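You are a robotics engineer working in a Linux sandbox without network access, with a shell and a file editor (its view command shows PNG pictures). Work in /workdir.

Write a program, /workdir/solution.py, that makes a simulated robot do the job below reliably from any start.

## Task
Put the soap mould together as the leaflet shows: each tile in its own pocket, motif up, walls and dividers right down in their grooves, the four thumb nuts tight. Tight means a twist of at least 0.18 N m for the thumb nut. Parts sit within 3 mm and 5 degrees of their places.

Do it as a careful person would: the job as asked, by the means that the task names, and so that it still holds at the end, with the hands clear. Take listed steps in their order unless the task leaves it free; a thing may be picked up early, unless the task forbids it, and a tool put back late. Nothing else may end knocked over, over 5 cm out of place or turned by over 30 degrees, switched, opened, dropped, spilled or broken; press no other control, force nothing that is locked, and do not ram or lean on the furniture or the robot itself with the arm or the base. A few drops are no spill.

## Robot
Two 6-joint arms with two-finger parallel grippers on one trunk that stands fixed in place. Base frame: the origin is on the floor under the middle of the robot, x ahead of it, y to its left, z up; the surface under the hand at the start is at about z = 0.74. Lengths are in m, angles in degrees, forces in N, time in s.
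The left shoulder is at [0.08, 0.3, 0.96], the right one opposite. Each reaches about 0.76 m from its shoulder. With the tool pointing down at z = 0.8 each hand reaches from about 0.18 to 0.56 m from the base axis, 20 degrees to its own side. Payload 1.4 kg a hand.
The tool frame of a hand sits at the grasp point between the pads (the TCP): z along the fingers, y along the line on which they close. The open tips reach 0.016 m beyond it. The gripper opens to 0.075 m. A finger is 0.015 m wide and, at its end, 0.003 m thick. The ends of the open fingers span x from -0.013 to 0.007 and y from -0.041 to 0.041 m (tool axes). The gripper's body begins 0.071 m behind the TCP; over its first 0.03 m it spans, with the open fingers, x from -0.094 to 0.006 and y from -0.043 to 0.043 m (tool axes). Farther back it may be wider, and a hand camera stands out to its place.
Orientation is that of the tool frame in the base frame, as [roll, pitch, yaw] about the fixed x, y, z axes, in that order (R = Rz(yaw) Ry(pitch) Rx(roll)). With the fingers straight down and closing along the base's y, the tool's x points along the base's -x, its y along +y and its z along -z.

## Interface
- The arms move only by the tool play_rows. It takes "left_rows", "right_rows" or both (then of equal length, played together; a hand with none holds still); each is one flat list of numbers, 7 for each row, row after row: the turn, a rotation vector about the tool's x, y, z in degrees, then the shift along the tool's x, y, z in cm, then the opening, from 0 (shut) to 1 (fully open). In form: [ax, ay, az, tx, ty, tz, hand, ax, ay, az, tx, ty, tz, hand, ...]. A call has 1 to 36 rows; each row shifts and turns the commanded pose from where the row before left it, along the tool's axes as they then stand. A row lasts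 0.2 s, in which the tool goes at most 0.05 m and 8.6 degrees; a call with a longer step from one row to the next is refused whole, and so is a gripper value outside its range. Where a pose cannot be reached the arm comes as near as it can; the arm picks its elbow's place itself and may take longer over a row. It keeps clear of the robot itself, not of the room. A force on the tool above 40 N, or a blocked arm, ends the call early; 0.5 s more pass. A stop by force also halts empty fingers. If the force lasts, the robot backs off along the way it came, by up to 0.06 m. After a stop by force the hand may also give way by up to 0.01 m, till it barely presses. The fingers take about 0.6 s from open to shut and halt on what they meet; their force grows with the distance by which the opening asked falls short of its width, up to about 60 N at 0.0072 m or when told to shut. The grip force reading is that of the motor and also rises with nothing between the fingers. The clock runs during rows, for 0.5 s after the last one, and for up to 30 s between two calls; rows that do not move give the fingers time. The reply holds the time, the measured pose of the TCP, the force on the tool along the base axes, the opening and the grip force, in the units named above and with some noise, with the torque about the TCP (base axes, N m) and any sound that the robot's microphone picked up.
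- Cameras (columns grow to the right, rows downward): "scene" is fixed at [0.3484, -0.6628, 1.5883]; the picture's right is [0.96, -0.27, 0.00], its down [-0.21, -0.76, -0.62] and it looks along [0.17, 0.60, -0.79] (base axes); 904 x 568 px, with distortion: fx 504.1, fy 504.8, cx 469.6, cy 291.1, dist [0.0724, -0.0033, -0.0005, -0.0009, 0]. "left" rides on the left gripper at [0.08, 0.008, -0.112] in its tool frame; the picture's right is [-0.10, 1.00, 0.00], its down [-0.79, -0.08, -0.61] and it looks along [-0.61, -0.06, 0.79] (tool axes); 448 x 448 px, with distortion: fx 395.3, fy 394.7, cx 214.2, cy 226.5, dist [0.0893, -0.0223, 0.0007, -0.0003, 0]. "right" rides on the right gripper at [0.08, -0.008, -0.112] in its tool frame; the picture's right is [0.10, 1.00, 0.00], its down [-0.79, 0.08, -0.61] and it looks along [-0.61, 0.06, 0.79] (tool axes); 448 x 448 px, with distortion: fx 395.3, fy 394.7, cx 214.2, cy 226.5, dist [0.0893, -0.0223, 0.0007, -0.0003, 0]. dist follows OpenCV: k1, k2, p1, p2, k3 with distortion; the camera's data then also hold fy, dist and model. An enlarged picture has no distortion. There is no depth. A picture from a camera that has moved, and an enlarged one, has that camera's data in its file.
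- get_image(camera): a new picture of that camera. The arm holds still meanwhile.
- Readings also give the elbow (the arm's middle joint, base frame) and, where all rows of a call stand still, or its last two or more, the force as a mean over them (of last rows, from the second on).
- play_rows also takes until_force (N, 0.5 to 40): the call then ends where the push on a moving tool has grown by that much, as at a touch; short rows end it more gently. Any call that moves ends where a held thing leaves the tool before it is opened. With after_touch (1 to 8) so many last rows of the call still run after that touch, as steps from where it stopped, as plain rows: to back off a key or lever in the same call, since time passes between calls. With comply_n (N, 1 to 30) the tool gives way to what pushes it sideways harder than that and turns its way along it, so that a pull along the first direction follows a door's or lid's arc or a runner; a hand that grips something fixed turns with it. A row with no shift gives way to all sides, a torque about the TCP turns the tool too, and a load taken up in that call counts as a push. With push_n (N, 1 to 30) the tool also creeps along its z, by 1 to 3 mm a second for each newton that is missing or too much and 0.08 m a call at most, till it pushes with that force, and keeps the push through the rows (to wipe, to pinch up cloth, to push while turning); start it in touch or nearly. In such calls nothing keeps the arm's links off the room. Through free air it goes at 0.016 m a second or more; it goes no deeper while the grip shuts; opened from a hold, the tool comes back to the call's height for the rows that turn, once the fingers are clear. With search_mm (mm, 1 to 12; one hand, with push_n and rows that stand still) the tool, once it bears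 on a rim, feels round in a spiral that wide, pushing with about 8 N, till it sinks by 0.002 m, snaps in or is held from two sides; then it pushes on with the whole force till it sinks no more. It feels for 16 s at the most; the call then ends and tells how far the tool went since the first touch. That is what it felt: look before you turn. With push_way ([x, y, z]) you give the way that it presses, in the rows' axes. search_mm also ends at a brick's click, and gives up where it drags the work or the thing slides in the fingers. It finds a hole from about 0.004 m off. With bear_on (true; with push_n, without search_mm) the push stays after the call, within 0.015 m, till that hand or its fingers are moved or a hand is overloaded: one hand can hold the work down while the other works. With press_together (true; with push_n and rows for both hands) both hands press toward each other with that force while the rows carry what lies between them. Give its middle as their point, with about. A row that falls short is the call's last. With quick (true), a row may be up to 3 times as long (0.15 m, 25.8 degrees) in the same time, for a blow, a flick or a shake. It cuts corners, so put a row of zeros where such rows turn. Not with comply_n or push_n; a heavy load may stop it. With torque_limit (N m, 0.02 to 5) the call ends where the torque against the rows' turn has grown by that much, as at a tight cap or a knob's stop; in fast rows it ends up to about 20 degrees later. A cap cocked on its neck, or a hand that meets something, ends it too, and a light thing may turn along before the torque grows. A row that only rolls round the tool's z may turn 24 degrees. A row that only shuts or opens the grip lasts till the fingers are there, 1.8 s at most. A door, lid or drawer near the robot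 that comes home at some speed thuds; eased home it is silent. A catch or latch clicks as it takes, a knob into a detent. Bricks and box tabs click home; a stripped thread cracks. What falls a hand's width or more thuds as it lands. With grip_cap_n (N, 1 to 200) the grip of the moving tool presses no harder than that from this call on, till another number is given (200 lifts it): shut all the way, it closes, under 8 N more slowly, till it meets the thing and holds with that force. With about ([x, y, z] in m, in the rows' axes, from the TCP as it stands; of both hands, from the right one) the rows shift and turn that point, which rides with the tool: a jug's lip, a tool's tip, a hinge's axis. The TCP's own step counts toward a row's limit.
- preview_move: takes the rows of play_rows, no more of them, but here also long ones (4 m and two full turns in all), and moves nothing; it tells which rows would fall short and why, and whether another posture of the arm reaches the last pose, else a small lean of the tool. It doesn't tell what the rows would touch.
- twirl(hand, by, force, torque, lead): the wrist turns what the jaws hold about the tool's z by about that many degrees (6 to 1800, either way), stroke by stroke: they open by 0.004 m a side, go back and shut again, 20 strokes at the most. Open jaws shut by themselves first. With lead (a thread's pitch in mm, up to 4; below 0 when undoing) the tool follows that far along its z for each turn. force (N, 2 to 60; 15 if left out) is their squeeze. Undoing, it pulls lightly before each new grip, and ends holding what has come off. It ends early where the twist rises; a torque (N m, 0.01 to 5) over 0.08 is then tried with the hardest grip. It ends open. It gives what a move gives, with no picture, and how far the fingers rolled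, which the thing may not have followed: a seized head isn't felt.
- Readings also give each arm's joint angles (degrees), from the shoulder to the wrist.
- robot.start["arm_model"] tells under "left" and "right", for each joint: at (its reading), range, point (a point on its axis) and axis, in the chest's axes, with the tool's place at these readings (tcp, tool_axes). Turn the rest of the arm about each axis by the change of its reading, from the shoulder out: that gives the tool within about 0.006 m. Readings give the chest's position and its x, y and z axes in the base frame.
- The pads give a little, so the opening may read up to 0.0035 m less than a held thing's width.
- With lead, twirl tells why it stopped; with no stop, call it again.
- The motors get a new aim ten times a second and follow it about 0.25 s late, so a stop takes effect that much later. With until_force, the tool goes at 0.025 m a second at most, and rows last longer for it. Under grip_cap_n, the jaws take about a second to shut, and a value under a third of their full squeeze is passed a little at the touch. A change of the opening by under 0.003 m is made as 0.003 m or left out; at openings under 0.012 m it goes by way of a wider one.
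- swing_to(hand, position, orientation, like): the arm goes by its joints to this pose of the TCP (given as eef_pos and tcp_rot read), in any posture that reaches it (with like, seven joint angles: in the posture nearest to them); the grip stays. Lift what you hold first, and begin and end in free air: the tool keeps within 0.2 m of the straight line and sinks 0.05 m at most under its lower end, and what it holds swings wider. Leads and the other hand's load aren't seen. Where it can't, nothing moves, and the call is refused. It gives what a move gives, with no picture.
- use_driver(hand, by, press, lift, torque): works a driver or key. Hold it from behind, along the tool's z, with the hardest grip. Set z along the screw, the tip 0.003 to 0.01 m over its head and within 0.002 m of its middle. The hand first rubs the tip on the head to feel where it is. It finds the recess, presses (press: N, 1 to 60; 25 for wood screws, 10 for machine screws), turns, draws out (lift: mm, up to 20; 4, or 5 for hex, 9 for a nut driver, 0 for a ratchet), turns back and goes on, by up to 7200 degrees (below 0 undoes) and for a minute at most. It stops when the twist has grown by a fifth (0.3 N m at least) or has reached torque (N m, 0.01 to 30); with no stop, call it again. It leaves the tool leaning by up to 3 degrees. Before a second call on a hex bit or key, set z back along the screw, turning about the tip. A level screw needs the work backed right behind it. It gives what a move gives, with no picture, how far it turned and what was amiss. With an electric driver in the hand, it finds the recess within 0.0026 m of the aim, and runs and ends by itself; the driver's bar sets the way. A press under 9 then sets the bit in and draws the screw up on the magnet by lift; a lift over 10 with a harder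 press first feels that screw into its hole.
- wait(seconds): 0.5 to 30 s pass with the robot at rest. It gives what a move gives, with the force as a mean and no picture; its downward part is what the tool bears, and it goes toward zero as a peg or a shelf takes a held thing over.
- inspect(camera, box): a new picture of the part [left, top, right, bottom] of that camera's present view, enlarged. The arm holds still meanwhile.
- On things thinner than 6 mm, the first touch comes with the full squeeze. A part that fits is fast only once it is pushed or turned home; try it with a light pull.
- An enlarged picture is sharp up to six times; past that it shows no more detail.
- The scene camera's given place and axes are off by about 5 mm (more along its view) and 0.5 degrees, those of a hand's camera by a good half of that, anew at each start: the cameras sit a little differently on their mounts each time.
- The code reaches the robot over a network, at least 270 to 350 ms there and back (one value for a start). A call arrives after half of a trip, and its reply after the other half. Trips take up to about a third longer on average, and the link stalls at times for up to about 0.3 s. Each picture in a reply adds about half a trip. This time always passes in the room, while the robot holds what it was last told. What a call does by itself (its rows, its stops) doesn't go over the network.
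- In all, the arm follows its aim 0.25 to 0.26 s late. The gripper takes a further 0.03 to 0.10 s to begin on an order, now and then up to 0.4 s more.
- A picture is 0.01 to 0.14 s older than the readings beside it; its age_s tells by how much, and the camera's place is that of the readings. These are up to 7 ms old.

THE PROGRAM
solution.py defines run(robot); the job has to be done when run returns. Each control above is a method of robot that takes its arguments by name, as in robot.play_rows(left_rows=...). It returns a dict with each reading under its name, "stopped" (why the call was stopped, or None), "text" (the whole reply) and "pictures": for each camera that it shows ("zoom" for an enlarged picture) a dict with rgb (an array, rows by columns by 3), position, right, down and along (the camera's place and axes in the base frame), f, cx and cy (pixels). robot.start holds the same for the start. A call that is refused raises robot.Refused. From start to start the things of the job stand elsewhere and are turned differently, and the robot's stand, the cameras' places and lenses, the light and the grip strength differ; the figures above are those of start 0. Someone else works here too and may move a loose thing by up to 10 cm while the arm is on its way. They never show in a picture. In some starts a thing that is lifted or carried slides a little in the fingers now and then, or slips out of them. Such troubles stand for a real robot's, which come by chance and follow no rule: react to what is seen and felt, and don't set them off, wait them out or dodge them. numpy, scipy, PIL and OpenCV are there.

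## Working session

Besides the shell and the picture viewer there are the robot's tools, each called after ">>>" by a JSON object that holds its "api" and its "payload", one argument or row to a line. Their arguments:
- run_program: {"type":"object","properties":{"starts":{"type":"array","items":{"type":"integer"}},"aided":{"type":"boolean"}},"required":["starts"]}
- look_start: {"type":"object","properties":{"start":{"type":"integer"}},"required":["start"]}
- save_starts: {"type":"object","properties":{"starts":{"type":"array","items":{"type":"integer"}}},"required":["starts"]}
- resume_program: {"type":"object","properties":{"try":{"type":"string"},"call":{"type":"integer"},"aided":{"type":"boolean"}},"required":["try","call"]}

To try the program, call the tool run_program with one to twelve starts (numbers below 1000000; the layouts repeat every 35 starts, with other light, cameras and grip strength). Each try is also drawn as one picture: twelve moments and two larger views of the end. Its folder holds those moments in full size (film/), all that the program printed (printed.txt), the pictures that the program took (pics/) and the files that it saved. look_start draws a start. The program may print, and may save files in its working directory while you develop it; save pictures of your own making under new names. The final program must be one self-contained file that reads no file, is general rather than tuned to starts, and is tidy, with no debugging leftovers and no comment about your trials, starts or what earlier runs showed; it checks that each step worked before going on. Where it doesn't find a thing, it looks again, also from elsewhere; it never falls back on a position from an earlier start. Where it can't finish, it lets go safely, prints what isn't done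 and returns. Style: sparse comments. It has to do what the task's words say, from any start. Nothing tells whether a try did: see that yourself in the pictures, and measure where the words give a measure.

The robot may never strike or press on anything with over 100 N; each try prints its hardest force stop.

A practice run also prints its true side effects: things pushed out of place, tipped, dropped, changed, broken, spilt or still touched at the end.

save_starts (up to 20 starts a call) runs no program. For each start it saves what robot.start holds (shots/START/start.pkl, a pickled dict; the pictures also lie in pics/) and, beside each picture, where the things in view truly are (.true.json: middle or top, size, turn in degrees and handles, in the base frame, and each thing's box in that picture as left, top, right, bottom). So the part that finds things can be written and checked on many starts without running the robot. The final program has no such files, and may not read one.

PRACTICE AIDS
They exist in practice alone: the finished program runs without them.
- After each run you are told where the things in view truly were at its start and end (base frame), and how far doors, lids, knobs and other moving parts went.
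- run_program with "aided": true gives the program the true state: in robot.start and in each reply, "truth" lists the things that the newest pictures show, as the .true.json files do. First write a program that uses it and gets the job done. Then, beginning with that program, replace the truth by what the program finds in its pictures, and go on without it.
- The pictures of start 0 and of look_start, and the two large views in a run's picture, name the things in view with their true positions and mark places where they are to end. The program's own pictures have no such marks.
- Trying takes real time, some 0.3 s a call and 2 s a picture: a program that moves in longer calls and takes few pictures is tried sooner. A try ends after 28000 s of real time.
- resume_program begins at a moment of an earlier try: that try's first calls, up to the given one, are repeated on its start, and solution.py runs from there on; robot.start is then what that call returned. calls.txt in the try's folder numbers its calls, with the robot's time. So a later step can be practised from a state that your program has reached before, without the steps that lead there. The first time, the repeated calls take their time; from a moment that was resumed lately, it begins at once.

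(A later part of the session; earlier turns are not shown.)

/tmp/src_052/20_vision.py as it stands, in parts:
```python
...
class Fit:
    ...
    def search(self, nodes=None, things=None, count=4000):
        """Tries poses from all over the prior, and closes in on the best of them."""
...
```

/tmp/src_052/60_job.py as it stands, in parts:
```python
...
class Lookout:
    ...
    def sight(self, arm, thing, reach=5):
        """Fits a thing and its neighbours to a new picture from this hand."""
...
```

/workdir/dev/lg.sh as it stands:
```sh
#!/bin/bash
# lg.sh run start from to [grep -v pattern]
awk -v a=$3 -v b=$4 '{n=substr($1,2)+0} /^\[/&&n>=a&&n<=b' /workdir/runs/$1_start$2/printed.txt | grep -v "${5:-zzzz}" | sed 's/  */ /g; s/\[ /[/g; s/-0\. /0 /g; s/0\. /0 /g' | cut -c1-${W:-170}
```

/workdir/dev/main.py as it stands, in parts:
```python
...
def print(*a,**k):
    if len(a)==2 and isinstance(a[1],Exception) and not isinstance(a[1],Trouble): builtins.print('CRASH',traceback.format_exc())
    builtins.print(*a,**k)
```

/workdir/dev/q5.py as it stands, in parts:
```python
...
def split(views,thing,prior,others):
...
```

```bash
cd /workdir && W=170 bash dev/lg.sh 052 205 940 975 'misfit' | head -30; sed -n 950,958p runs/052_start205/calls.txt; grep -n "^HOVER\|^GRIPS\|^ENTRY\|^NUT_SEAT\|^PITCH" -A1 src/*.py | cut -c1-220; grep -n "def route" -A48 src/40_plan.py; grep -n "def tip_pose" -A8 src/40_plan.py; grep -n "def base_drag" -A32 src/40_plan.py
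```

```text
[942 1902s] fit watch 0.76/689 bar 0.77/248 [0 -0.3 -0.2 0 0.2 0.1]|base 0.66/85 [-0.8 -0.9 0 0 0 -0.3] [-0.6 -0.3 -0.7 -0.2 -0.2 0 ] [0.3 1.4 0.6 0.2 0 0.1]
[946 1906s] fit watch 0.80/807 base 0.79/74 [0 0.2 0 0 0 0.1] [0 0.2 -0.2 -0.1 0.2 0.1] [0 0 0.2 -0.1 0 0 ]
[946 1907s] > return_rack
[946 1907s] > pick left nut(0.233,0.138,0.740,0) cost 0.2 lean 0 tilt 5 at -0 open 42
[949 1914s] fit sight 0.80/133 base 0.92/55 [-0.2 1.3 0 0 0 0.2]|nut 0.76/62 [-1.9 0.8 0 0 0 0.2] [0.1 -0.2 1.6 -0.3 0 0.1]
[954 1918s] > place left slot nut (-0.104,0.084,0.086,60)
[955 1925s] STOPPED play_rows stopped in row 6 (left hand): the held thing left the tool; the commanded pose is now the measured one
[955 1925s] TEXT ["left joints allow a turn about the tool's z of: [70.0, -170.0]", 'heard: thud', 'stopped in row 6 (left hand): the held thing left the tool; the comman
[955 1925s] !! in place the nut slipped out of the fingers
[955 1925s] > recover
[955 1925s] > lose nut(0.282,0.122,0.859,-6)
[956 1925s] TEXT ["left joints allow a turn about the tool's z of: [70.0, -170.0]", 'heard: thud, thud']
[956 1925s] > search
950 1743.9 s play_rows
951 1745.2 s play_rows
952 1746.2 s play_rows
953 1747.8 s play_rows
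954 1749.0 s play_rows
955 1753.8 s play_rows
956 1755.2 s play_rows
957 1759.9 s play_rows
958 1760.2 s get_image
src/40_plan.py:163:GRIPS = {'tile': (7, (0, 8, 16), 0), 'long wall': (29, (0, 14, 45, 60), 24), 'end wall': (31, (0, 15, 30), 20),
src/40_plan.py-164-         'long divider': (33, (0, 14, 45), 4), 'cross divider': (33, (18, 32, 45), 4), 'bar': (2, (0, 15, 30, 50), 0),
--
src/40_plan.py:167:ENTRY = {'tile': 0.0054, 'long wall': 0.071, 'end wall': 0.05, 'long divider': 0.05, 'cross divider': 0.05, 'bar': 0.021,
src/40_plan.py-168-         'nut': 0.0046}
src/40_plan.py:169:HOVER = 0.03
src/40_plan.py-170-TIPS = corners([(-0.005, 0.0065), (-0.0024, 0.0024), (0.0155, 0.0155)])
--
src/40_plan.py:367:NUT_SEAT, PITCH = (PLATE + 60) * MM, MM / (2 * np.pi)
src/40_plan.py-368-
135:def route(arm, goal, things):
136-    """Postures that lead to the goal over everything; what is carried stays low, if need be by a detour."""
137-    cloud, ends = hand_points(max(arm.asked, arm.opening), arm.held), arm.truly(np.array([arm.q, goal]))
138-    rooms, best = [clearance(T, cloud, things) for T in ends], (np.inf, None)
139-    detours = np.r_[0, np.outer((0.05, 0.1), np.exp(1j * np.pi / 4 * np.arange(8))).ravel()[:16 * bool(arm.held)]]
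140-    for height, aside in itertools.product((0.05, 0.065, 0.08, 0.1, 0.125, 0.15, 0.18, 0.21, 0.25), detours):
141-        cost = least = height + 0.25 * abs(aside)
142-        if least < best[0]:
143-            up, down = (lifted(arm, q, TABLE + height) for q in (arm.q, goal))
144-            middle = lifted(arm, (up + down) / 2, 0, aside)
145-            x, y = arm.truly(middle)[:2, 3]
146-            if aside and (arm.ease(middle) < 0 or not 0.24 < x < 0.6 or abs(y) > 0.52):
147-                continue
148-            way = [arm.q, up, middle, down, goal]
149-            fine = [np.linspace(a, b, int(abs(b - a) @ (0.5, 0.5, 0.4, 0.3, 0.3, 0.2) / 0.012) + 2) for a, b in zip(way, way[1:])]
150-            for T in RNG.permutation(arm.truly(np.vstack(fine))):
151-                wanted = min(0.015, *(room + 0.25 * gap(T, end)[0] - 0.002 for room, end in zip(rooms, ends)))
152-                cost = max(cost, least + (20 if arm.held else 80) * (wanted - clearance(T, cloud, things, 0.015)))
153-                if cost > best[0]:
154-                    break
155-            else:
156-                best = cost, [q for q, last in zip(way[1:], way) if abs(q - last).max() > 1e-6]
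157-    return best[1]
158-
159-
160-# ---------------------------------------------------------------- taking parts and giving them to their places
161-
162-# For each kind: the fingertips' height over its underside, their places along it, and how far the tool may lean across it.
163-GRIPS = {'tile': (7, (0, 8, 16), 0), 'long wall': (29, (0, 14, 45, 60), 24), 'end wall': (31, (0, 15, 30), 20),
164-         'long divider': (33, (0, 14, 45), 4), 'cross divider': (33, (18, 32, 45), 4), 'bar': (2, (0, 15, 30, 50), 0),
165-         'nut': (3.2, (0,), 0)}
166-# How far a part travels straight down into its place.
167-ENTRY = {'tile': 0.0054, 'long wall': 0.071, 'end wall': 0.05, 'long divider': 0.05, 'cross divider': 0.05, 'bar': 0.021,
168-         'nut': 0.0046}
169-HOVER = 0.03
170-TIPS = corners([(-0.005, 0.0065), (-0.0024, 0.0024), (0.0155, 0.0155)])
171-
172-
173-def tip_pose(yaw, tilt, point, depth=0.0):
174-    """The tool's pose with the fingers, that far up from their tips, over a point and their lowest corner at its height."""
175-    T = downward(yaw, tilt)
176-    T[:3, 3] = np.array(point) - np.r_[apply(T, TIPS.mean(0) - UP * depth)[:2], apply(T, TIPS)[:, 2].min()]
177-    return T
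178-
179-
180-def nut_rest(incline):
181-    """A nut's pose over the origin when its axis leans by this angle."""
182-    T = pose(turn((incline, 0, 0)))
183-    return inverse(stance(Thing('nut', T))[0]) @ T
173:def tip_pose(yaw, tilt, point, depth=0.0):
174-    """The tool's pose with the fingers, that far up from their tips, over a point and their lowest corner at its height."""
175-    T = downward(yaw, tilt)
176-    T[:3, 3] = np.array(point) - np.r_[apply(T, TIPS.mean(0) - UP * depth)[:2], apply(T, TIPS)[:, 2].min()]
177-    return T
178-
179-
180-def nut_rest(incline):
181-    """A nut's pose over the origin when its axis leans by this angle."""
469:def base_drag(arms, base, target, studs, things):
470-    """For each hand a stud to pinch and the tool's pose there, such that together they can take the base to the target."""
471-    path = np.array([between(base.world, target, s) for s in np.linspace(0, 1, 5)])
472-    attitudes = list(itertools.product(np.arange(-60, 61, 15) * DEG, np.arange(0, 46, 7.5) * DEG))
473-    options = {arm: [] for arm in arms}
474-    for arm, stud in itertools.product(arms, studs):
475-        poses = np.array([[tip_pose(yaw, tilt, apply(B, stud), 0.007) for yaw, tilt in attitudes] for B in path])
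476-        cost = strain(arm, poses, HOVER).max(0) + [(tilt / 0.4) ** 2 + (yaw + 0.15 * arm.side) ** 2 for yaw, tilt in attitudes]
477-        for i in np.argsort(cost)[:20]:
478-            if cost[i] < np.inf and all(clearance(T, hand_points(0.026), things + [Thing('base', B)]) > 0.002 for T, B in zip(poses[:, i], path)):
479-                stages = [*poses[::-2, i], *raised(poses[::4, i], 0.04)]
480-                options[arm].append((cost[i], stud, poses[0, i], [arm.limbs(arm.solve(T))[1:] + hand_things(T, 0.026) for T in stages]))
481-    lopsided = lambda one, other: np.hypot(*(one + other)[:2]) / 0.1
482-    for pair in sorted(itertools.product(*options.values()), key=lambda pair: pair[0][0] + pair[1][0] + lopsided(pair[0][1], pair[1][1])):
483-        (_, one, _, left), (_, other, _, right) = pair
484-        if one is not other and all(apart(a, b) > 0.018 and apart(b, a) > 0.018 for a, b in zip(left, right)):
485-            return {arm: option[1:3] for arm, option in zip(arms, pair)}
486-    return None
487-
488-
489-def free_places(part, things, outline, cost_of):
490-    """Poses on the table for a part as it lies, with room round them; the cheapest first."""
491-    F, size = stance(part)
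492-    spots, yaws = RNG.uniform((0.25, -0.58), (0.58, 0.58), (3000, 2)) @ (1, 1j), RNG.uniform(-np.pi, np.pi, 3000)
493-    cost = cost_of(spots, yaws) + abs(spots - planar(F)[0]) / 0.15 + (np.maximum(0.34 - spots.real, 0) / 0.03) ** 2
494-    cost += 0.4 * wrap(yaws - yaw_of(F)) ** 2
495-    cost += (np.maximum(overhang(outline, size, spots, yaws) - 0.005, 0) / 0.004) ** 2
496-    others = [t for t in things if t is not part]
497-    wanted = np.array([0.06 if t.kind == 'base' else 0.04 if stance(t)[1][2] > 0.03 else 0.025 for t in others])[:, None]
498-    room = gaps(size, spots, yaws, others)
499-    cost += np.where(room.min(0) > 0.012, ((np.maximum(1 - room / wanted, 0) / 0.2) ** 2).max(0), np.inf)
500-    return [flat(spots[i].real, spots[i].imag, TABLE, yaws[i]) @ inverse(F) @ part.world for i in np.argsort(cost)[:40] if cost[i] < 50]
501-
```

View /workdir/runs/052_start205/film.png

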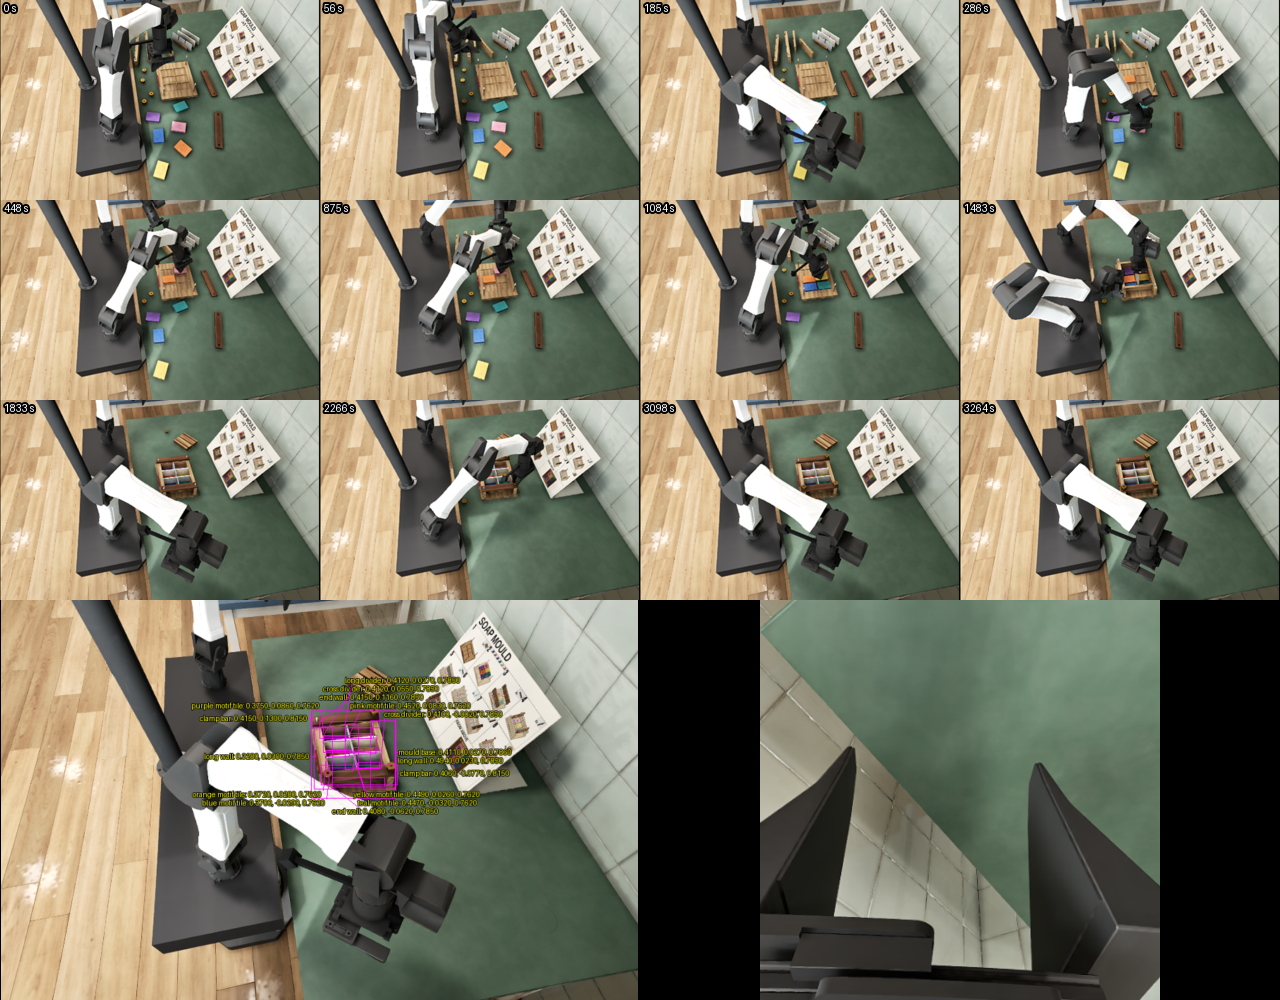

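```bash
cd /workdir && W=150 bash dev/lg.sh 052 205 120 470 'TEXT\|fit watch' | cut -c1-140 | head -150
```

```text
[125 310s] > place right slot pink (-0.057,0.038,0.015,-90)
[132 327s] misfit [0.3 -0.1 15.2 0.3 0.4 -0.7] xy 0.6 z 14.9..15.6
[135 333s] misfit [1.8 -1.1 5.1 -0.2 0.8 0.3] xy 1.9 z 4.6..5.7
[136 340s] play right 32 pos [433.64 88.88 778.5 ] off [0.61 0.89 -4.9 ] [0.2 -0.1 0.3] F [1.2, 2.8, 8.6] w 49.0
[138 343s] misfit [-2. -0.7 1.1 -0.2 3. 0.4] xy 2.2 z -0.8..3.1
[141 347s] misfit [-2.3 -0.9 2.1 0.2 2.3 0.3] xy 2.4 z 0.6..3.6
[142 351s] play right 16 pos [435.32 88.65 780.37] off [2.16 0.76 1.13] [0.1 -0.4 0.3] F [-0.9, 1.2, 7.9] w 49.0
[144 353s] misfit [-2.1 -0.9 3.6 0.1 1.2 0.3] xy 2.3 z 2.8..4.4
[145 360s] play right 32 pos [434.57 88.73 780.7 ] off [1.69 0.79 0.51] [0.5 -0.2 0 ] F [1.6, 3.1, 7.7] w 49.0
[147 363s] misfit [-1.8 -0.7 3.6 -0.2 1.4 -0.1] xy 1.9 z 2.6..4.5
[150 368s] misfit [1. 2.4 7.4 0.7 -1.4 -0.9] xy 3.0 z 6.3..8.5
[151 375s] play right 32 pos [439.35 89.53 786.42] off [5.33 1.08 1.17] [0.8 -0.7 0.1] F [-1.9, -3.1, 6.6] w 49.0
[153 378s] misfit [-8. 0 6.4 -0.1 -2.8 -0.2] xy 8.1 z 4.6..8.2
[156 386s] misfit [11.4 -0.1 7.8 -0.1 5.1 0.9] xy 11.9 z 4.7..10.9
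[159 392s] misfit [0.7 -0.2 7.4 0.1 0.8 -0.3] xy 0.8 z 6.8..7.9
[160 400s] play right 32 pos [436.71 88.34 784.64] off [2.69 0.46 2.3 ] [0.3 -0.1 0 ] F [1.5, 1.9, 7.5] w 49.0
[162 402s] misfit [-2.9 0.4 6.1 0.1 -0.1 0 ] xy 2.9 z 6.0..6.2
[163 410s] play right 32 pos [435.77 88.36 781.83] off [2.16 -0.16 -0.6 ] [-0.1 -0.4 -0.1] F [2.0, 2.9, 8.3] w 49.0
[165 412s] misfit [-2.9 0.3 5.5 0.2 0.4 -0.1] xy 2.9 z 5.2..5.8
[168 418s] misfit [5.4 0.1 5.9 0.2 -0.2 -0.5] xy 5.6 z 5.8..6.1
[171 423s] misfit [0.8 0.5 7.2 0.1 2.1 0.1] xy 0.9 z 5.8..8.5
[171 423s] !! in place the pink does not go home
[171 423s] > recover
[175 432s] > search
[182 450s] found LOST []
[182 451s] > put_down right (0.346,-0.425,0.740,-177) 
[188 459s] fit sight 0.91/121 pink 0.91/121 [1.1 0.4 0 0 0 -0.2]|yellow 0.00/0 [0 0 0 0 0 0.] [-0.2 0 -0.3 -0.1 0.3 0 ]
[188 459s] > pick right pink(0.344,-0.426,0.740,-177) cost 2.8 lean 0 tilt 25 at 6 open 68
[191 464s] fit sight 0.92/120 pink 0.92/120 [-0.2 -0.6 0 0 0 0 ]|yellow 0.00/0 [0 0 0 0 0 0.] [-0.2 -0.1 -0.5 -0.1 0.3 0 ]
[197 469s] > place right slot pink (-0.057,0.038,0.015,-90)
[204 488s] misfit [-1.6 0 14.4 0.2 0.6 -0.5] xy 1.8 z 14.0..14.8
[207 492s] misfit [-0.1 -0.4 10.4 0 0.2 0 ] xy 0.4 z 10.2..10.5
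[210 496s] misfit [1.7 0.1 5.4 0.1 0.9 0.3] xy 1.8 z 4.7..6.0
[211 504s] play right 32 pos [433.71 89.27 777.82] off [0.31 1.21 -5.2 ] [0.2 0 0.1] F [2.1, 2.2, 7.4] w 49.0
[213 506s] misfit [-1.8 -0.9 1.2 0 2.9 0.2] xy 2.0 z -0.6..3.0
[216 510s] misfit [-2.1 -0.8 2.3 0.2 1.8 0.2] xy 2.3 z 1.2..3.5
[217 514s] play right 16 pos [435.52 88.8 780.33] off [2.09 0.93 1.39] [0.1 -0.1 0.2] F [-0.3, 0.0, 9.0] w 49.0
[219 517s] misfit [0 -1.3 5. 0.1 0.3 0.2] xy 1.4 z 4.8..5.2
[220 525s] play right 32 pos [435.58 88.44 779.98] off [0.19 0.98 0.21] [0.2 -0.1 0.1] F [-1.1, 0.8, 6.5] w 49.0
[222 528s] misfit [-0.8 -1.1 4.3 0.1 0.9 0.2] xy 1.2 z 3.8..4.9
[225 534s] misfit [-0.1 -0.4 5. -0.8 0.8 -0.8] xy 0.9 z 4.2..5.9
[226 541s] play right 32 pos [435.62 87.69 780.73] off [2.31 0.17 -0.1 ] [-0.3 -0.6 0.2] F [0.8, 0.5, 7.7] w 49.0
[228 544s] misfit [-2.5 0.2 3.8 -0.4 0.7 0.2] xy 2.6 z 3.1..4.4
[229 552s] play right 32 pos [434.8 87.84 779.56] off [1.6 -0.05 -0.6 ] [0 -0.4 0.1] F [-1.3, -2.1, 6.8] w 49.0
[231 555s] misfit [-2.1 0 3.4 -0.2 1.3 0.1] xy 2.2 z 2.5..4.2
[234 560s] misfit [6.3 -0.5 2.9 -0.5 -4.1 -0.7] xy 6.7 z 0.2..5.6
[237 566s] misfit [5.8 -0.5 6.3 0.1 3. 0.4] xy 6.1 z 4.4..8.1
[240 575s] misfit [-2.5 0.1 3.3 0.2 2.4 0.2] xy 2.7 z 1.7..4.8
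[243 581s] misfit [-2.8 0.1 4. 0 2.3 -0.1] xy 2.9 z 2.6..5.4
[244 590s] play right 32 pos [435.95 87.91 781.35] off [2.62 0.22 1.39] [0 -0.3 0.3] F [-3.5, -2.0, 6.7] w 49.0
[246 592s] misfit [-3.3 0.3 3.4 0 2.9 0.2] xy 3.4 z 1.7..5.2
[246 592s] !! in place the pink does not go home
[246 592s] > recover
[250 600s] > search
[257 621s] found LOST []
[257 621s] > place right slot pink (-0.057,0.038,0.015,-90)
[265 641s] misfit [0.7 4.7 12. 0.5 1. -1. ] xy 5.3 z 11.2..12.9
[268 645s] misfit [-0.7 -2.4 11.4 -0.1 -0.9 0.2] xy 2.5 z 10.8..12.0
[271 649s] misfit [-0.1 -0.8 11.5 0.1 0.1 -0.2] xy 0.9 z 11.4..11.6
[274 653s] misfit [-1.1 0.4 2.1 -0.2 4.4 0.1] xy 1.2 z -0.7..4.9
[275 661s] play right 32 pos [433.37 88.29 777.38] off [0.37 0.14 -1.1 ] [0 0 0.5] F [-2.4, -3.6, 5.8] w 49.0
[277 664s] misfit [-1.2 0.2 2.1 -0.2 4.4 0.4] xy 1.5 z -0.6..4.9
[278 671s] play right 32 pos [433.91 88.14 778.53] off [1.25 -0.16 0 ] [0 0.1 0.2] F [0.1, 0.4, 6.5] w 49.0
[280 674s] misfit [-1.4 0.1 2.1 -0.2 4.3 0.3] xy 1.6 z -0.6..4.8
[283 679s] misfit [0.5 -0.4 5.8 -0.1 2.7 -0.3] xy 0.7 z 4.1..7.5
[284 688s] play right 32 pos [436.16 88.8 779.64] off [2.69 0.98 -1.4 ] [-0.3 -0.7 0.1] F [0.8, 1.6, 8.5] w 49.0
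[286 690s] misfit [-3.3 -0.5 3.3 0.2 2.8 0.2] xy 3.5 z 1.4..5.1
[287 698s] play right 32 pos [435.76 88.46 779.19] off [2.99 0.28 -0.29] [0.1 -0.6 0.1] F [1.0, 2.6, 9.1] w 49.0
[289 701s] misfit [-2.6 -0.6 3.2 0.2 3.1 0 ] xy 2.7 z 1.2..5.1
[292 706s] misfit [3.2 -0.1 7.4 -0.2 4.4 -0.5] xy 3.5 z 4.6..10.2
[293 714s] play right 32 pos [436.49 88.44 781.92] off [2.94 0.78 0.9 ] [-0.1 -0.4 0.1] F [-4.2, -4.2, 4.8] w 49.0
[295 716s] misfit [-2.1 0 5.7 0.2 1.7 0.2] xy 2.2 z 4.6..6.8
[296 723s] play right 32 pos [436.44 87.92 780.49] off [1.98 -0.06 -0.19] [0.1 -0.3 0.2] F [2.2, 1.8, 7.2] w 49.0
[298 726s] misfit [-2.1 0 5.3 0.3 2.1 0.2] xy 2.2 z 3.9..6.7
[301 731s] misfit [6. -0.2 6.1 0.1 0.8 -0.1] xy 6.1 z 5.6..6.6
[304 736s] misfit [0.8 0.5 7.5 -0.5 4.4 -0.3] xy 1.1 z 4.6..10.4
[304 736s] !! in place the pink does not go home
[304 736s] > recover
[308 745s] > search
[315 767s] found LOST []
[315 767s] > put_down right (0.362,-0.460,0.740,-177) 
[321 776s] fit sight 0.89/123 pink 0.89/123 [0.8 0.1 0 0 0 0 ]|yellow 0.00/0 [0 0 0 0 0 -0.] [-0.1 0 -0.2 -0.1 0.3 0 ]
[321 776s] > pick right pink(0.360,-0.460,0.740,-177) cost 2.8 lean 0 tilt 25 at 6 open 68
[324 779s] fit sight 0.92/120 pink 0.92/120 [0.4 0.3 0 0 0 0 ]|yellow 0.00/0 [0 0 0 0 0 0.] [-0.2 0 -0.3 -0.1 0.4 0.1]
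[329 783s] > place right slot pink (-0.057,0.038,0.015,-90)
[336 800s] misfit [-2. -0.1 13.7 0.1 0.6 -0.6] xy 2.3 z 13.3..14.2
[339 803s] misfit [-0.1 -1.3 9.8 0.2 0.1 -0.1] xy 1.4 z 9.7..10.0
[342 807s] misfit [-0.3 0.4 2.4 -0.4 2.1 0.3] xy 0.5 z 0.9..3.8
[345 811s] misfit [-2.1 -0.3 1.9 0.2 2.5 0.3] xy 2.2 z 0.3..3.4
[346 816s] play right 16 pos [434.34 87.95 778.87] off [1.56 0.41 0.09] [-0.2 -0.6 0.1] F [-2.7, -2.1, 8.3] w 49.0
[348 818s] misfit [-2.1 -0.6 3.3 0.3 1.3 0.2] xy 2.1 z 2.4..4.2
[349 825s] play right 32 pos [433.82 88.7 779.88] off [1.6 1.05 0.11] [0.3 -0.4 0 ] F [1.9, 2.7, 6.2] w 49.0
[351 828s] misfit [-2.1 -0.7 2.8 0.1 1.8 0 ] xy 2.1 z 1.7..3.9
[352 835s] play right 32 pos [433.64 88.42 778.41] off [1.73 0.54 -0.89] [0.1 -0.5 -0.1] F [1.7, 2.0, 7.6] w 49.0
[354 837s] misfit [-2.1 -0.7 2.3 0 2.3 0 ] xy 2.1 z 0.9..3.7
[355 841s] play right 16 pos [434.7 88.2 779.84] off [2.11 0.33 0.71] [-0.1 -0.5 0.2] F [1.6, 2.5, 9.9] w 49.0
[357 843s] misfit [-1.5 -0.7 4. 0.2 1.1 0.2] xy 1.6 z 3.2..4.7
[360 848s] misfit [5.9 0 7.7 0 3.4 -0.5] xy 6.2 z 5.6..9.8
[363 854s] misfit [3.8 0.3 7.7 0.2 5.8 0.1] xy 4.0 z 4.1..11.3
[363 854s] !! in place the right arm cannot reach there
[363 854s] > recover
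[367 862s] > search
[374 878s] found LOST []
[374 878s] > put_down right (0.354,-0.461,0.740,-158) 
[380 886s] fit sight 0.90/121 pink 0.90/121 [0.9 0 0 0 0 0.2]|yellow 0.00/0 [0 0 0 0 0 0.] [-0.2 0 -0.3 -0.1 0.4 0.1]
[380 887s] > pick right pink(0.353,-0.460,0.740,-158) cost 3.3 lean 0 tilt 25 at 6 open 68
[383 892s] fit sight 0.93/120 pink 0.93/120 [0.1 0.4 0 0 0 -0.1]|yellow 0.00/0 [0 0 0 0 0 0.] [-0.1 0 -0.2 -0.2 0.5 0.1]
[389 896s] > place right slot pink (-0.057,0.038,0.015,-90)
[396 917s] misfit [-2. 0.2 13.8 0.1 0.8 -1.1] xy 2.5 z 13.3..14.3
[399 921s] misfit [-0.6 -0.5 12.4 -0.2 -0.3 0.3] xy 0.8 z 12.2..12.7
[402 925s] misfit [-0.7 0.3 1.7 0.1 2.9 0 ] xy 0.8 z -0.0..3.5
[405 928s] misfit [-2.1 -0.6 2.1 0 2.4 0 ] xy 2.1 z 0.6..3.5
[406 932s] play right 16 pos [435.22 88.46 779.11] off [1.81 0.49 0.31] [0 -0.1 0.1] F [-4.9, -3.5, 9.3] w 49.0
[408 935s] misfit [-2.1 -0.8 3.8 0.1 1.1 0.1] xy 2.1 z 3.1..4.5
[409 944s] play right 32 pos [435.01 88.75 779.87] off [1.82 0.83 -0.09] [0.2 -0.5 0.2] F [-4.3, -3.3, 6.4] w 49.0
[411 947s] misfit [-2. -0.7 3.3 0 1.7 0.1] xy 2.1 z 2.3..4.3
[412 955s] play right 32 pos [434.7 88.62 779.3 ] off [1.64 0.68 -0.19] [0.1 -0.4 0.1] F [1.0, 1.7, 8.1] w 49.0
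[414 957s] misfit [-2. -0.7 2.8 -0.1 2.1 0.1] xy 2.1 z 1.5..4.1
[417 962s] misfit [2.1 0.1 5.9 -0.1 2.6 -0.3] xy 2.3 z 4.2..7.6
[418 969s] play right 32 pos [435.14 87.94 781.36] off [2.36 0.05 0.5 ] [0 -0.6 -0.1] F [1.2, 2.8, 9.6] w 49.0
[420 971s] misfit [-3.2 0.1 3.6 -0.1 1.4 0 ] xy 3.2 z 2.7..4.5
[421 979s] play right 32 pos [433.92 88.81 779.67] off [1.82 0.75 -0.61] [0.2 -0.5 -0.1] F [2.6, 2.6, 6.7] w 49.0
[423 981s] misfit [-2.2 -0.1 3.5 -0.2 2. -0.2] xy 2.3 z 2.2..4.8
[426 985s] misfit [3.4 -0.5 6.3 0 4.2 -0.1] xy 3.6 z 3.7..8.9
[427 992s] play right 32 pos [434.69 88.37 780.99] off [2.65 0.56 0.51] [0.2 -0.2 0.2] F [0.6, 1.8, 8.5] w 49.0
[429 995s] misfit [-2. -0.4 4.5 -0.1 2.1 0.2] xy 2.2 z 3.2..5.9
[430 1002s] play right 32 pos [434.54 88.28 779.88] off [1.97 0.32 -0.3 ] [0.2 -0.5 0.2] F [2.7, 3.7, 8.6] w 49.0
[432 1005s] misfit [-3. -0.1 3.5 -0.3 2.6 0.2] xy 3.1 z 1.8..5.3
[435 1010s] misfit [10.6 0.1 3.9 0.2 -7.6 -0.1] xy 11.0 z -0.8..8.7
[438 1014s] misfit [3.1 2.3 5.9 0.1 2.4 -0.3] xy 3.3 z 4.5..7.4
[438 1014s] !! in place the pink does not go home
[438 1014s] > recover
[442 1022s] > search
[449 1043s] found LOST []
[449 1043s] > place right slot pink (-0.057,0.038,0.015,-90)
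[457 1063s] misfit [-0.6 1.1 13.2 0.2 0.3 -1. ] xy 1.7 z 13.0..13.5
[460 1067s] misfit [-1.7 -0.8 11.7 -0.3 0.2 0 ] xy 1.7 z 11.4..11.9
[463 1071s] misfit [-0.5 -0.5 9.1 0 0 0.1] xy 0.6 z 9.1..9.1
[466 1076s] misfit [0.3 0.2 0.8 0.1 0.9 0 ] xy 0.3 z 0.3..1.4
[467 1077s] misfit [0 0.3 0 0.1 1. 0.2] xy 0.5 z -0.6..0.7
[470 1080s] misfit [0.3 0.3 0 0 0.1 0 ] xy 0.4 z -0.1..0.0
[470 1080s] > pick right teal(0.386,-0.151,0.740,14) cost 2.7 lean 0 tilt 25 at -6 open 68
```

```bash
cd /workdir
cat > dev/q31.py <<'E'
import re,glob,sys,collections
import numpy as np
R=collections.defaultdict(list)
for f in sorted(sum([glob.glob(f'/workdir/runs/{r}_start*/printed.txt') for r in sys.argv[1:]],[])):
    cur=None
    for l in open(f):
        m=re.match(r'\[(\d+) \d+s\] > (\w+) ?(.*)',l)
        if m and m[2] in('place','pick','tighten','recover','return_rack','arrange','draw_near','bring'):
            if cur: R[cur['k']].append(cur); cur=None
            if m[2]=='place':
                n=re.search(r'slot (.*?) \(',m[3])[1]
                cur=dict(k=n if n in('long wall','end wall','long divider','cross divider','bar','nut') else 'tile',n=0,bad='',at=f.split('/')[3][:3]+':'+f.split('start')[1].split('/')[0]+'@'+m[1],press=0)
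        elif cur:
            if 'misfit' in l: cur['n']+=1
            if '  play' in l: cur['press']+=1
            if '!!' in l: cur['bad']=l.split('!!')[1].strip()[9:]
for k,v in R.items():
    ok=[c for c in v if 'slipped' not in c['bad']]
    print(k,len(ok),'watches',np.percentile([c['n'] for c in ok],[50,75,90,97]).round(),'presses',sum(c['press'] for c in ok),'bad',[(c['at'],c['bad'][-16:]) for c in ok if c['bad']],'long',[c['at'] for c in ok if c['n']>11 and not c['bad']])
E
python dev/q31.py 048 052
```

```text
tile 125 watches [ 5.  6.  7. 11.] presses 52 bad [('052:205@125', 'does not go home'), ('052:205@197', 'does not go home'), ('052:205@257', 'does not go home'), ('052:205@329', 'nnot reach there'), ('052:205@389', 'does not go home')] long []
long wall 42 watches [ 7.  8.  9. 12.] presses 1 bad [('048:159@372', 'does not go home'), ('048:159@420', 'does not go home')] long []
end wall 41 watches [ 7.  8.  8. 11.] presses 2 bad [('048:152@411', 'does not go home')] long ['048:152@470']
long divider 20 watches [7. 7. 8. 9.] presses 0 bad [] long []
cross divider 40 watches [ 7.  7.  8. 10.] presses 3 bad [] long []
bar 41 watches [6. 7. 7. 8.] presses 0 bad [('048:165@677', 'ere it should be')] long []
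nut 80 watches [5. 5. 6. 7.] presses 2 bad [('048:155@949', 'ere it should be'), ('048:159@1070', 'ere it should be'), ('052:209@713', 'ere it should be')] long []
```

```bash
cd /workdir && sed -n 1,134p src/40_plan.py; grep -n "def overhang" -B12 -A10 src/40_plan.py; cat dev/ed.py; cat dev/main.py
```

```text
# ---------------------------------------------------------------- planning

def grid(*ranges, step):
    axes = [np.linspace(a, b, int(np.ceil((b - a) / step)) + 1) for a, b in ranges]
    return np.array(list(itertools.product(*axes)))


def hull_points(box, step, margin):
    points = grid(*box, step=step)
    points = points[(abs(points[:, :, None] - np.array(box)) < 1e-9).any((1, 2))]
    return np.c_[points, np.full(len(points), margin)]


def gripper_points():
    """Points on a finger and on the rest of the hand, each with the room that it needs."""
    finger = []
    for z in np.r_[15.5:0:-3, -2:-61:-5.5] * MM:
        back, front, thick = (np.interp(-z, -FINGER[:, 0], FINGER[:, i]) for i in (1, 2, 3))
        room = np.interp(z, (-0.04, 0, 0.012), (0.003, 0.001, 0.0005))
        finger += [(x, y, z, room) for x, y in grid((back, front), (0, thick), step=0.0065) if y in (0, thick) or x in (back, front)]
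    body = [hull_points([(-0.095, 0.006), (-0.048, 0.048), (-0.1, -0.06)], 0.014, 0.008),
            hull_points([(0.073, 0.097), (-0.02, 0.02), (-0.133, -0.109)], 0.013, 0.008),
            [(x, 0, -0.132, 0.012) for x in (0.0, 0.02, 0.04, 0.06)],
            [(-0.044, 0, z, 0.045) for z in (-0.12, -0.15, -0.18, -0.21)]]
    return np.array(finger), np.vstack(body)


FINGER_POINTS, BODY_POINTS = gripper_points()
OUTER_POINTS = BODY_POINTS[(abs(BODY_POINTS[:, 1]) > 0.047) | (BODY_POINTS[:, 0] > 0.09) | (BODY_POINTS[:, 3] > 0.01)].astype(np.float32)
PART_POINTS = {kind: hull_points(s.hull[0], 0.007 if kind != 'base' else 0.02, 0) for kind, s in SHAPES.items() if s.size.any()}
LIMB_POINTS = {kind: np.vstack([hull_points(box, 0.035, 0)[:, :3] for box in SHAPES[kind].boxes])
               for kind in ('upper arm', 'forearm', 'wrist', 'hand', 'finger')}


def hand_points(opening, held=None):
    finger = FINGER_POINTS + (0, opening / 2, 0, 0)
    clouds = [finger, finger * (1, -1, 1, 1), BODY_POINTS]
    if held:
        clouds.append(np.c_[apply(held.T, PART_POINTS[held.kind][:, :3]), PART_POINTS[held.kind][:, 3]])
    return np.vstack(clouds)


def box_distance(points, boxes):
    d = np.maximum(boxes[:, :, 0] - points[:, None], points[:, None] - boxes[:, :, 1])
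    return (np.linalg.norm(np.maximum(d, 0), axis=2) + np.minimum(d.max(2), 0)).min(1)


def clearance(T, cloud, things, enough=0.012, table=True):
    """The least room to spare between the points of a cloud at this pose and the things, and the table and the robot's deck."""
    points, need = apply(T, cloud[:, :3]), cloud[:, 3]
    least = min(enough, (points[:, 2] - need).min() - TABLE) if table else enough
    low, high = (points - need[:, None]).min(0), (points + need[:, None]).max(0)
    for thing in [DECK] * table + things:
        W, hull = thing.world, thing.shape.hull
        middle, half = apply(W, hull[0].mean(1)), abs(W[:3, :3]) @ np.ptp(hull[0], axis=1) / 2
        if np.maximum(low - middle - half, middle - half - high).max() < least:
            local = (points - W[:3, 3]) @ W[:3, :3]
            near = box_distance(local, hull) - need < least
            if near.any():
                least = min(least, (box_distance(local[near], thing.shape.boxes) - need[near]).min())
    return least


def apart(some, others):
    """The least room between the limbs of two arms."""
    return min(box_distance(apply(inverse(b.world) @ a.world, LIMB_POINTS[a.kind]), b.shape.boxes).min() for a in some for b in others)


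def in_sight(eye, points, things):
    hidden = [blocked(apply(inverse(t.world), eye), apply(inverse(t.world), points), t.shape.boxes) for t in [DECK, *things]]
    return ~np.any(hidden, 0)


def viewpoints(arm, target, distances, slopes=(25, 85), count=3000):
    """Postures from which the hand's camera sees the target over the fingers, with the directions that it looks in."""
    azimuth, slope, roll = RNG.uniform((-np.pi, slopes[0] * DEG, -np.pi), (np.pi, slopes[1] * DEG, np.pi), (count, 3)).T
    ways = np.c_[np.cos(azimuth) * np.cos(slope), np.sin(azimuth) * np.cos(slope), -np.sin(slope)]
    level = unit(np.cross(ways, UP))
    right = level * np.cos(roll)[:, None] + np.cross(ways, level) * np.sin(roll)[:, None]
    C = np.tile(np.eye(4), (count, 1, 1))
    C[:, :3] = np.stack([right, np.cross(ways, right), ways, target - ways * RNG.uniform(*distances, (count, 1))], -1)
    poses = C @ pose(turn((-0.2, 0, 0))) @ inverse(arm.camera.T)
    postures = arm.solve(poses)
    good = (arm.ease(postures) > 4 * DEG) & (poses[:, 0, 3] > 0.22) & (poses[:, 2, 2] < -0.3)
    return postures[good], ways[good]


def overlooks(arm, targets, distances):
    """Postures for looking at any of the targets from well above everything."""
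    postures = viewpoints(arm, RNG.choice(targets, 12000), distances, (40, 88), 12000)[0]
    poses = arm.truly(postures)
    extremes = poses @ np.array([(0, 0, 0.016, 1), (0.1, 0, -0.11, 1), (-0.096, 0, -0.047, 1), (-0.044, 0, -0.2, 1)]).T
    x, y, z = np.moveaxis(extremes[:, :3], 1, 0)
    return postures[(z.min(1) > TABLE + 0.135) & (x.max(1) < 0.64) & (abs(y * arm.side - 0.21).max(1) < 0.38) & (poses[:, 0, 3] > 0.24)]


CELLS = grid((0.2, 0.9), (-0.66, 0.66), (TABLE + 0.01,) * 2, step=0.03)
CELLS = CELLS[np.hypot(CELLS[:, 0] - 0.06, abs(CELLS[:, 1]) - 0.3) < 0.85]


def coverage(cameras):
    """How well each hand camera's pose sees each cell of the table."""
    rows = []
    for C in cameras:
        x, y, z = apply(inverse(C), CELLS).T
        inside = (abs(x) < 0.5 * z) & (y > -0.52 * z) & (y < z * np.where(abs(x) < 0.2 * z, 0.3, -0.12))
        sight = C[:3, 3] - CELLS
        rows.append(np.minimum(0.4 * sight[:, 2] / (sight ** 2).sum(1), 1) * inside * in_sight(C[:3, 3], CELLS, []))
    return np.array(rows).reshape(-1, len(CELLS))


def lifted(arm, q, height, aside=0j):
    """A posture with the tool at least that high and that far aside, leaning outwards as far as the reach asks for."""
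    T = arm.truly(q)
    if T[2, 3] >= height and not aside:
        return q
    T[:3, 3] += aside.real, aside.imag, max(height - T[2, 3], 0)
    across = np.cross(unit((T[:3, 3] - arm.foot) * (1, 1, 0)), UP)
    leans = np.r_[0:60:3, -3:-30:-3] * DEG
    postures = arm.solve([about(T[:3, 3], across * lean) @ T for lean in leans])
    return postures[(np.minimum(arm.ease(postures), min(arm.ease(q), 3 * DEG)) - 0.02 * abs(leans)).argmax()]


def lookout(arm, T):
    """A pose near this one that the arm reaches, and from which the robot's deck does not hide what is under the hand."""
    spot, out = np.r_[T[0, 3] - 0.03, T[1, 3], TABLE], unit((T[:3, 3] - arm.foot) * (1, 1, 0))
    leans = [np.array([0, a, 0]) for a in range(0, 31, 5)] + [np.cross(out, UP) * a for a in (2, 4, 7, 10)]
    poses = np.array([about(T[:3, 3], lean * DEG) @ T for lean in sorted(leans, key=np.linalg.norm)])
    for pose_, ease in zip(poses, arm.ease(arm.solve(poses))):
        if ease > 0 and in_sight((pose_ @ arm.camera.T)[:3, 3], spot[None], [])[0]:
            return pose_
    return T


420-    for row, thing in zip(rows, things):
421-        local = (footprint(thing) - spots[:, None]) * np.exp(-1j * (yaws + 0 * spots.real))[:, None]
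422-        row[:] = np.hypot(np.maximum(abs(local.real) - size[0] / 2, 0), np.maximum(abs(local.imag) - size[1] / 2, 0)).min(1)
423-    return rows
424-
425-
426-def border(things):
427-    """The outline, anticlockwise, of the part of the table that the things lie on, with a margin to the left and right."""
428-    points = np.concatenate([footprint(t) + side for t in things for side in (0.05j, -0.05j)])
429-    return cv2.convexHull(np.c_[points.real, points.imag].astype(np.float32))[:, 0] @ (1, 1j)
430-
431-
432:def overhang(outline, size, spots, yaws):
433-    ends = spots[:, None] + np.exp(1j * (yaws + 0 * spots.real))[:, None] * (np.array(rectangle(*size[:2])) @ (1, 1j))
434-    sides = np.roll(outline, -1) - outline
435-    return -((ends[..., None] - outline) * np.conj(sides) / abs(sides)).imag.min((1, 2))
436-
437-
438-def awkwardness(arms, kind, spots, yaws, limit=0.48):
439-    """How hard it is to reach a part at these places: the tool can lean out along the part, but not across it."""
440-    out = np.array([spots - complex(*arm.foot[:2]) for arm in arms])
441-    gain = 0.035 if kind == 'nut' else 0.14 * abs(np.cos(np.angle(out) - yaws)) ** 1.3
442-    return (np.maximum((abs(out) - gain).min(0) - limit, 0) / 0.012) ** 2 + (np.maximum(0.3 - spots.real, 0) / 0.015) ** 2
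def sub(f,a,b):
    import glob
    f=glob.glob(f'/workdir/src/{f}*')[0] if '/' not in f else f
    s=open(f).read(); assert s.count(a)==1,(f,a[:60],s.count(a)); open(f,'w').write(s.replace(a,b))
# ======== dev main
import resource, sys, builtins
DBG['quiet']=('examine','find_mount')
def xy(T): return '(%.3f,%.3f,%.3f,%.0f)'%(T[0,3],T[1,3],T[2,3],yaw_of(T)/DEG)
def show(a):
    if isinstance(a,Arm): return a.name
    if isinstance(a,Thing): return a.name+xy(a.world)
    if isinstance(a,Slot): return 'slot '+a.name
    if isinstance(a,Plan): return f'{a.arm.name} {show(a.part)} cost {a.cost:.1f} lean {a.lean/DEG:.0f} tilt {np.arccos(-a.grasp[2,2])/DEG:.0f} at {a.grasp[0,3]*1e3:.0f} open {a.opening*1e3:.0f}'
    if isinstance(a,np.ndarray) and a.shape==(4,4): return xy(a)
    return ''
def logged(name):
    f=getattr(Job,name)
    def g(self,*a,**k):
        say('>',name,*map(show,a))
        try: return f(self,*a,**k)
        except Trouble as e:
            if not hasattr(e,'told'): e.told=1; say('!! in',name,e)
            raise
    setattr(Job,name,g)
for _n in 'spot_base calibrate search pick put_down hand_over place tighten slide drag_base arrange recover lose return_rack bring stand_up scrutinise draw_near'.split(): logged(_n)
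_misfit=Job.misfit
def misfit(self,part,where):
    m=_misfit(self,part,where); s='misfit %s'%tw(inverse(self.base.world@where)@part.world).round(1)
    if s!=DBG.get('last') and m[0]<0.03: say('  ',s,'xy %.1f z %.1f..%.1f'%tuple(np.array(m)*1e3))
    DBG['last']=s; return m
Job.misfit=misfit
_search=Job.search
def search(self,*a,**k):
    before=set(self.things); _search(self,*a,**k); say('  found',*[show(t) for t in self.things if t not in before],'LOST',[t.name for t in self.lost()])
Job.search=search
_advance=Job.advance
class Stop(BaseException): pass
def advance(self):
    checkpoint(self)
    if DBG.get('until') and DBG['until'](self) or time.time()-DBG['t0']>DBG.get('limit',1e9): raise Stop
    return _advance(self)
Job.advance=advance
def run(robot):
    robot=Tap(robot); job=resume(robot) or Job(robot)
    try: job.work()
    except Stop: say('stop')
    except Exception: traceback.print_exc(file=sys.stdout)
    say('END',sum(s.done for s in job.slots),'done; MB',resource.getrusage(0).ru_maxrss//1024,'cpu %.0f'%time.process_time())
    print(' '*2100+'.')
def print(*a,**k):
    if len(a)==2 and isinstance(a[1],Exception) and not isinstance(a[1],Trouble): builtins.print('CRASH',traceback.format_exc())
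    builtins.print(*a,**k)
```

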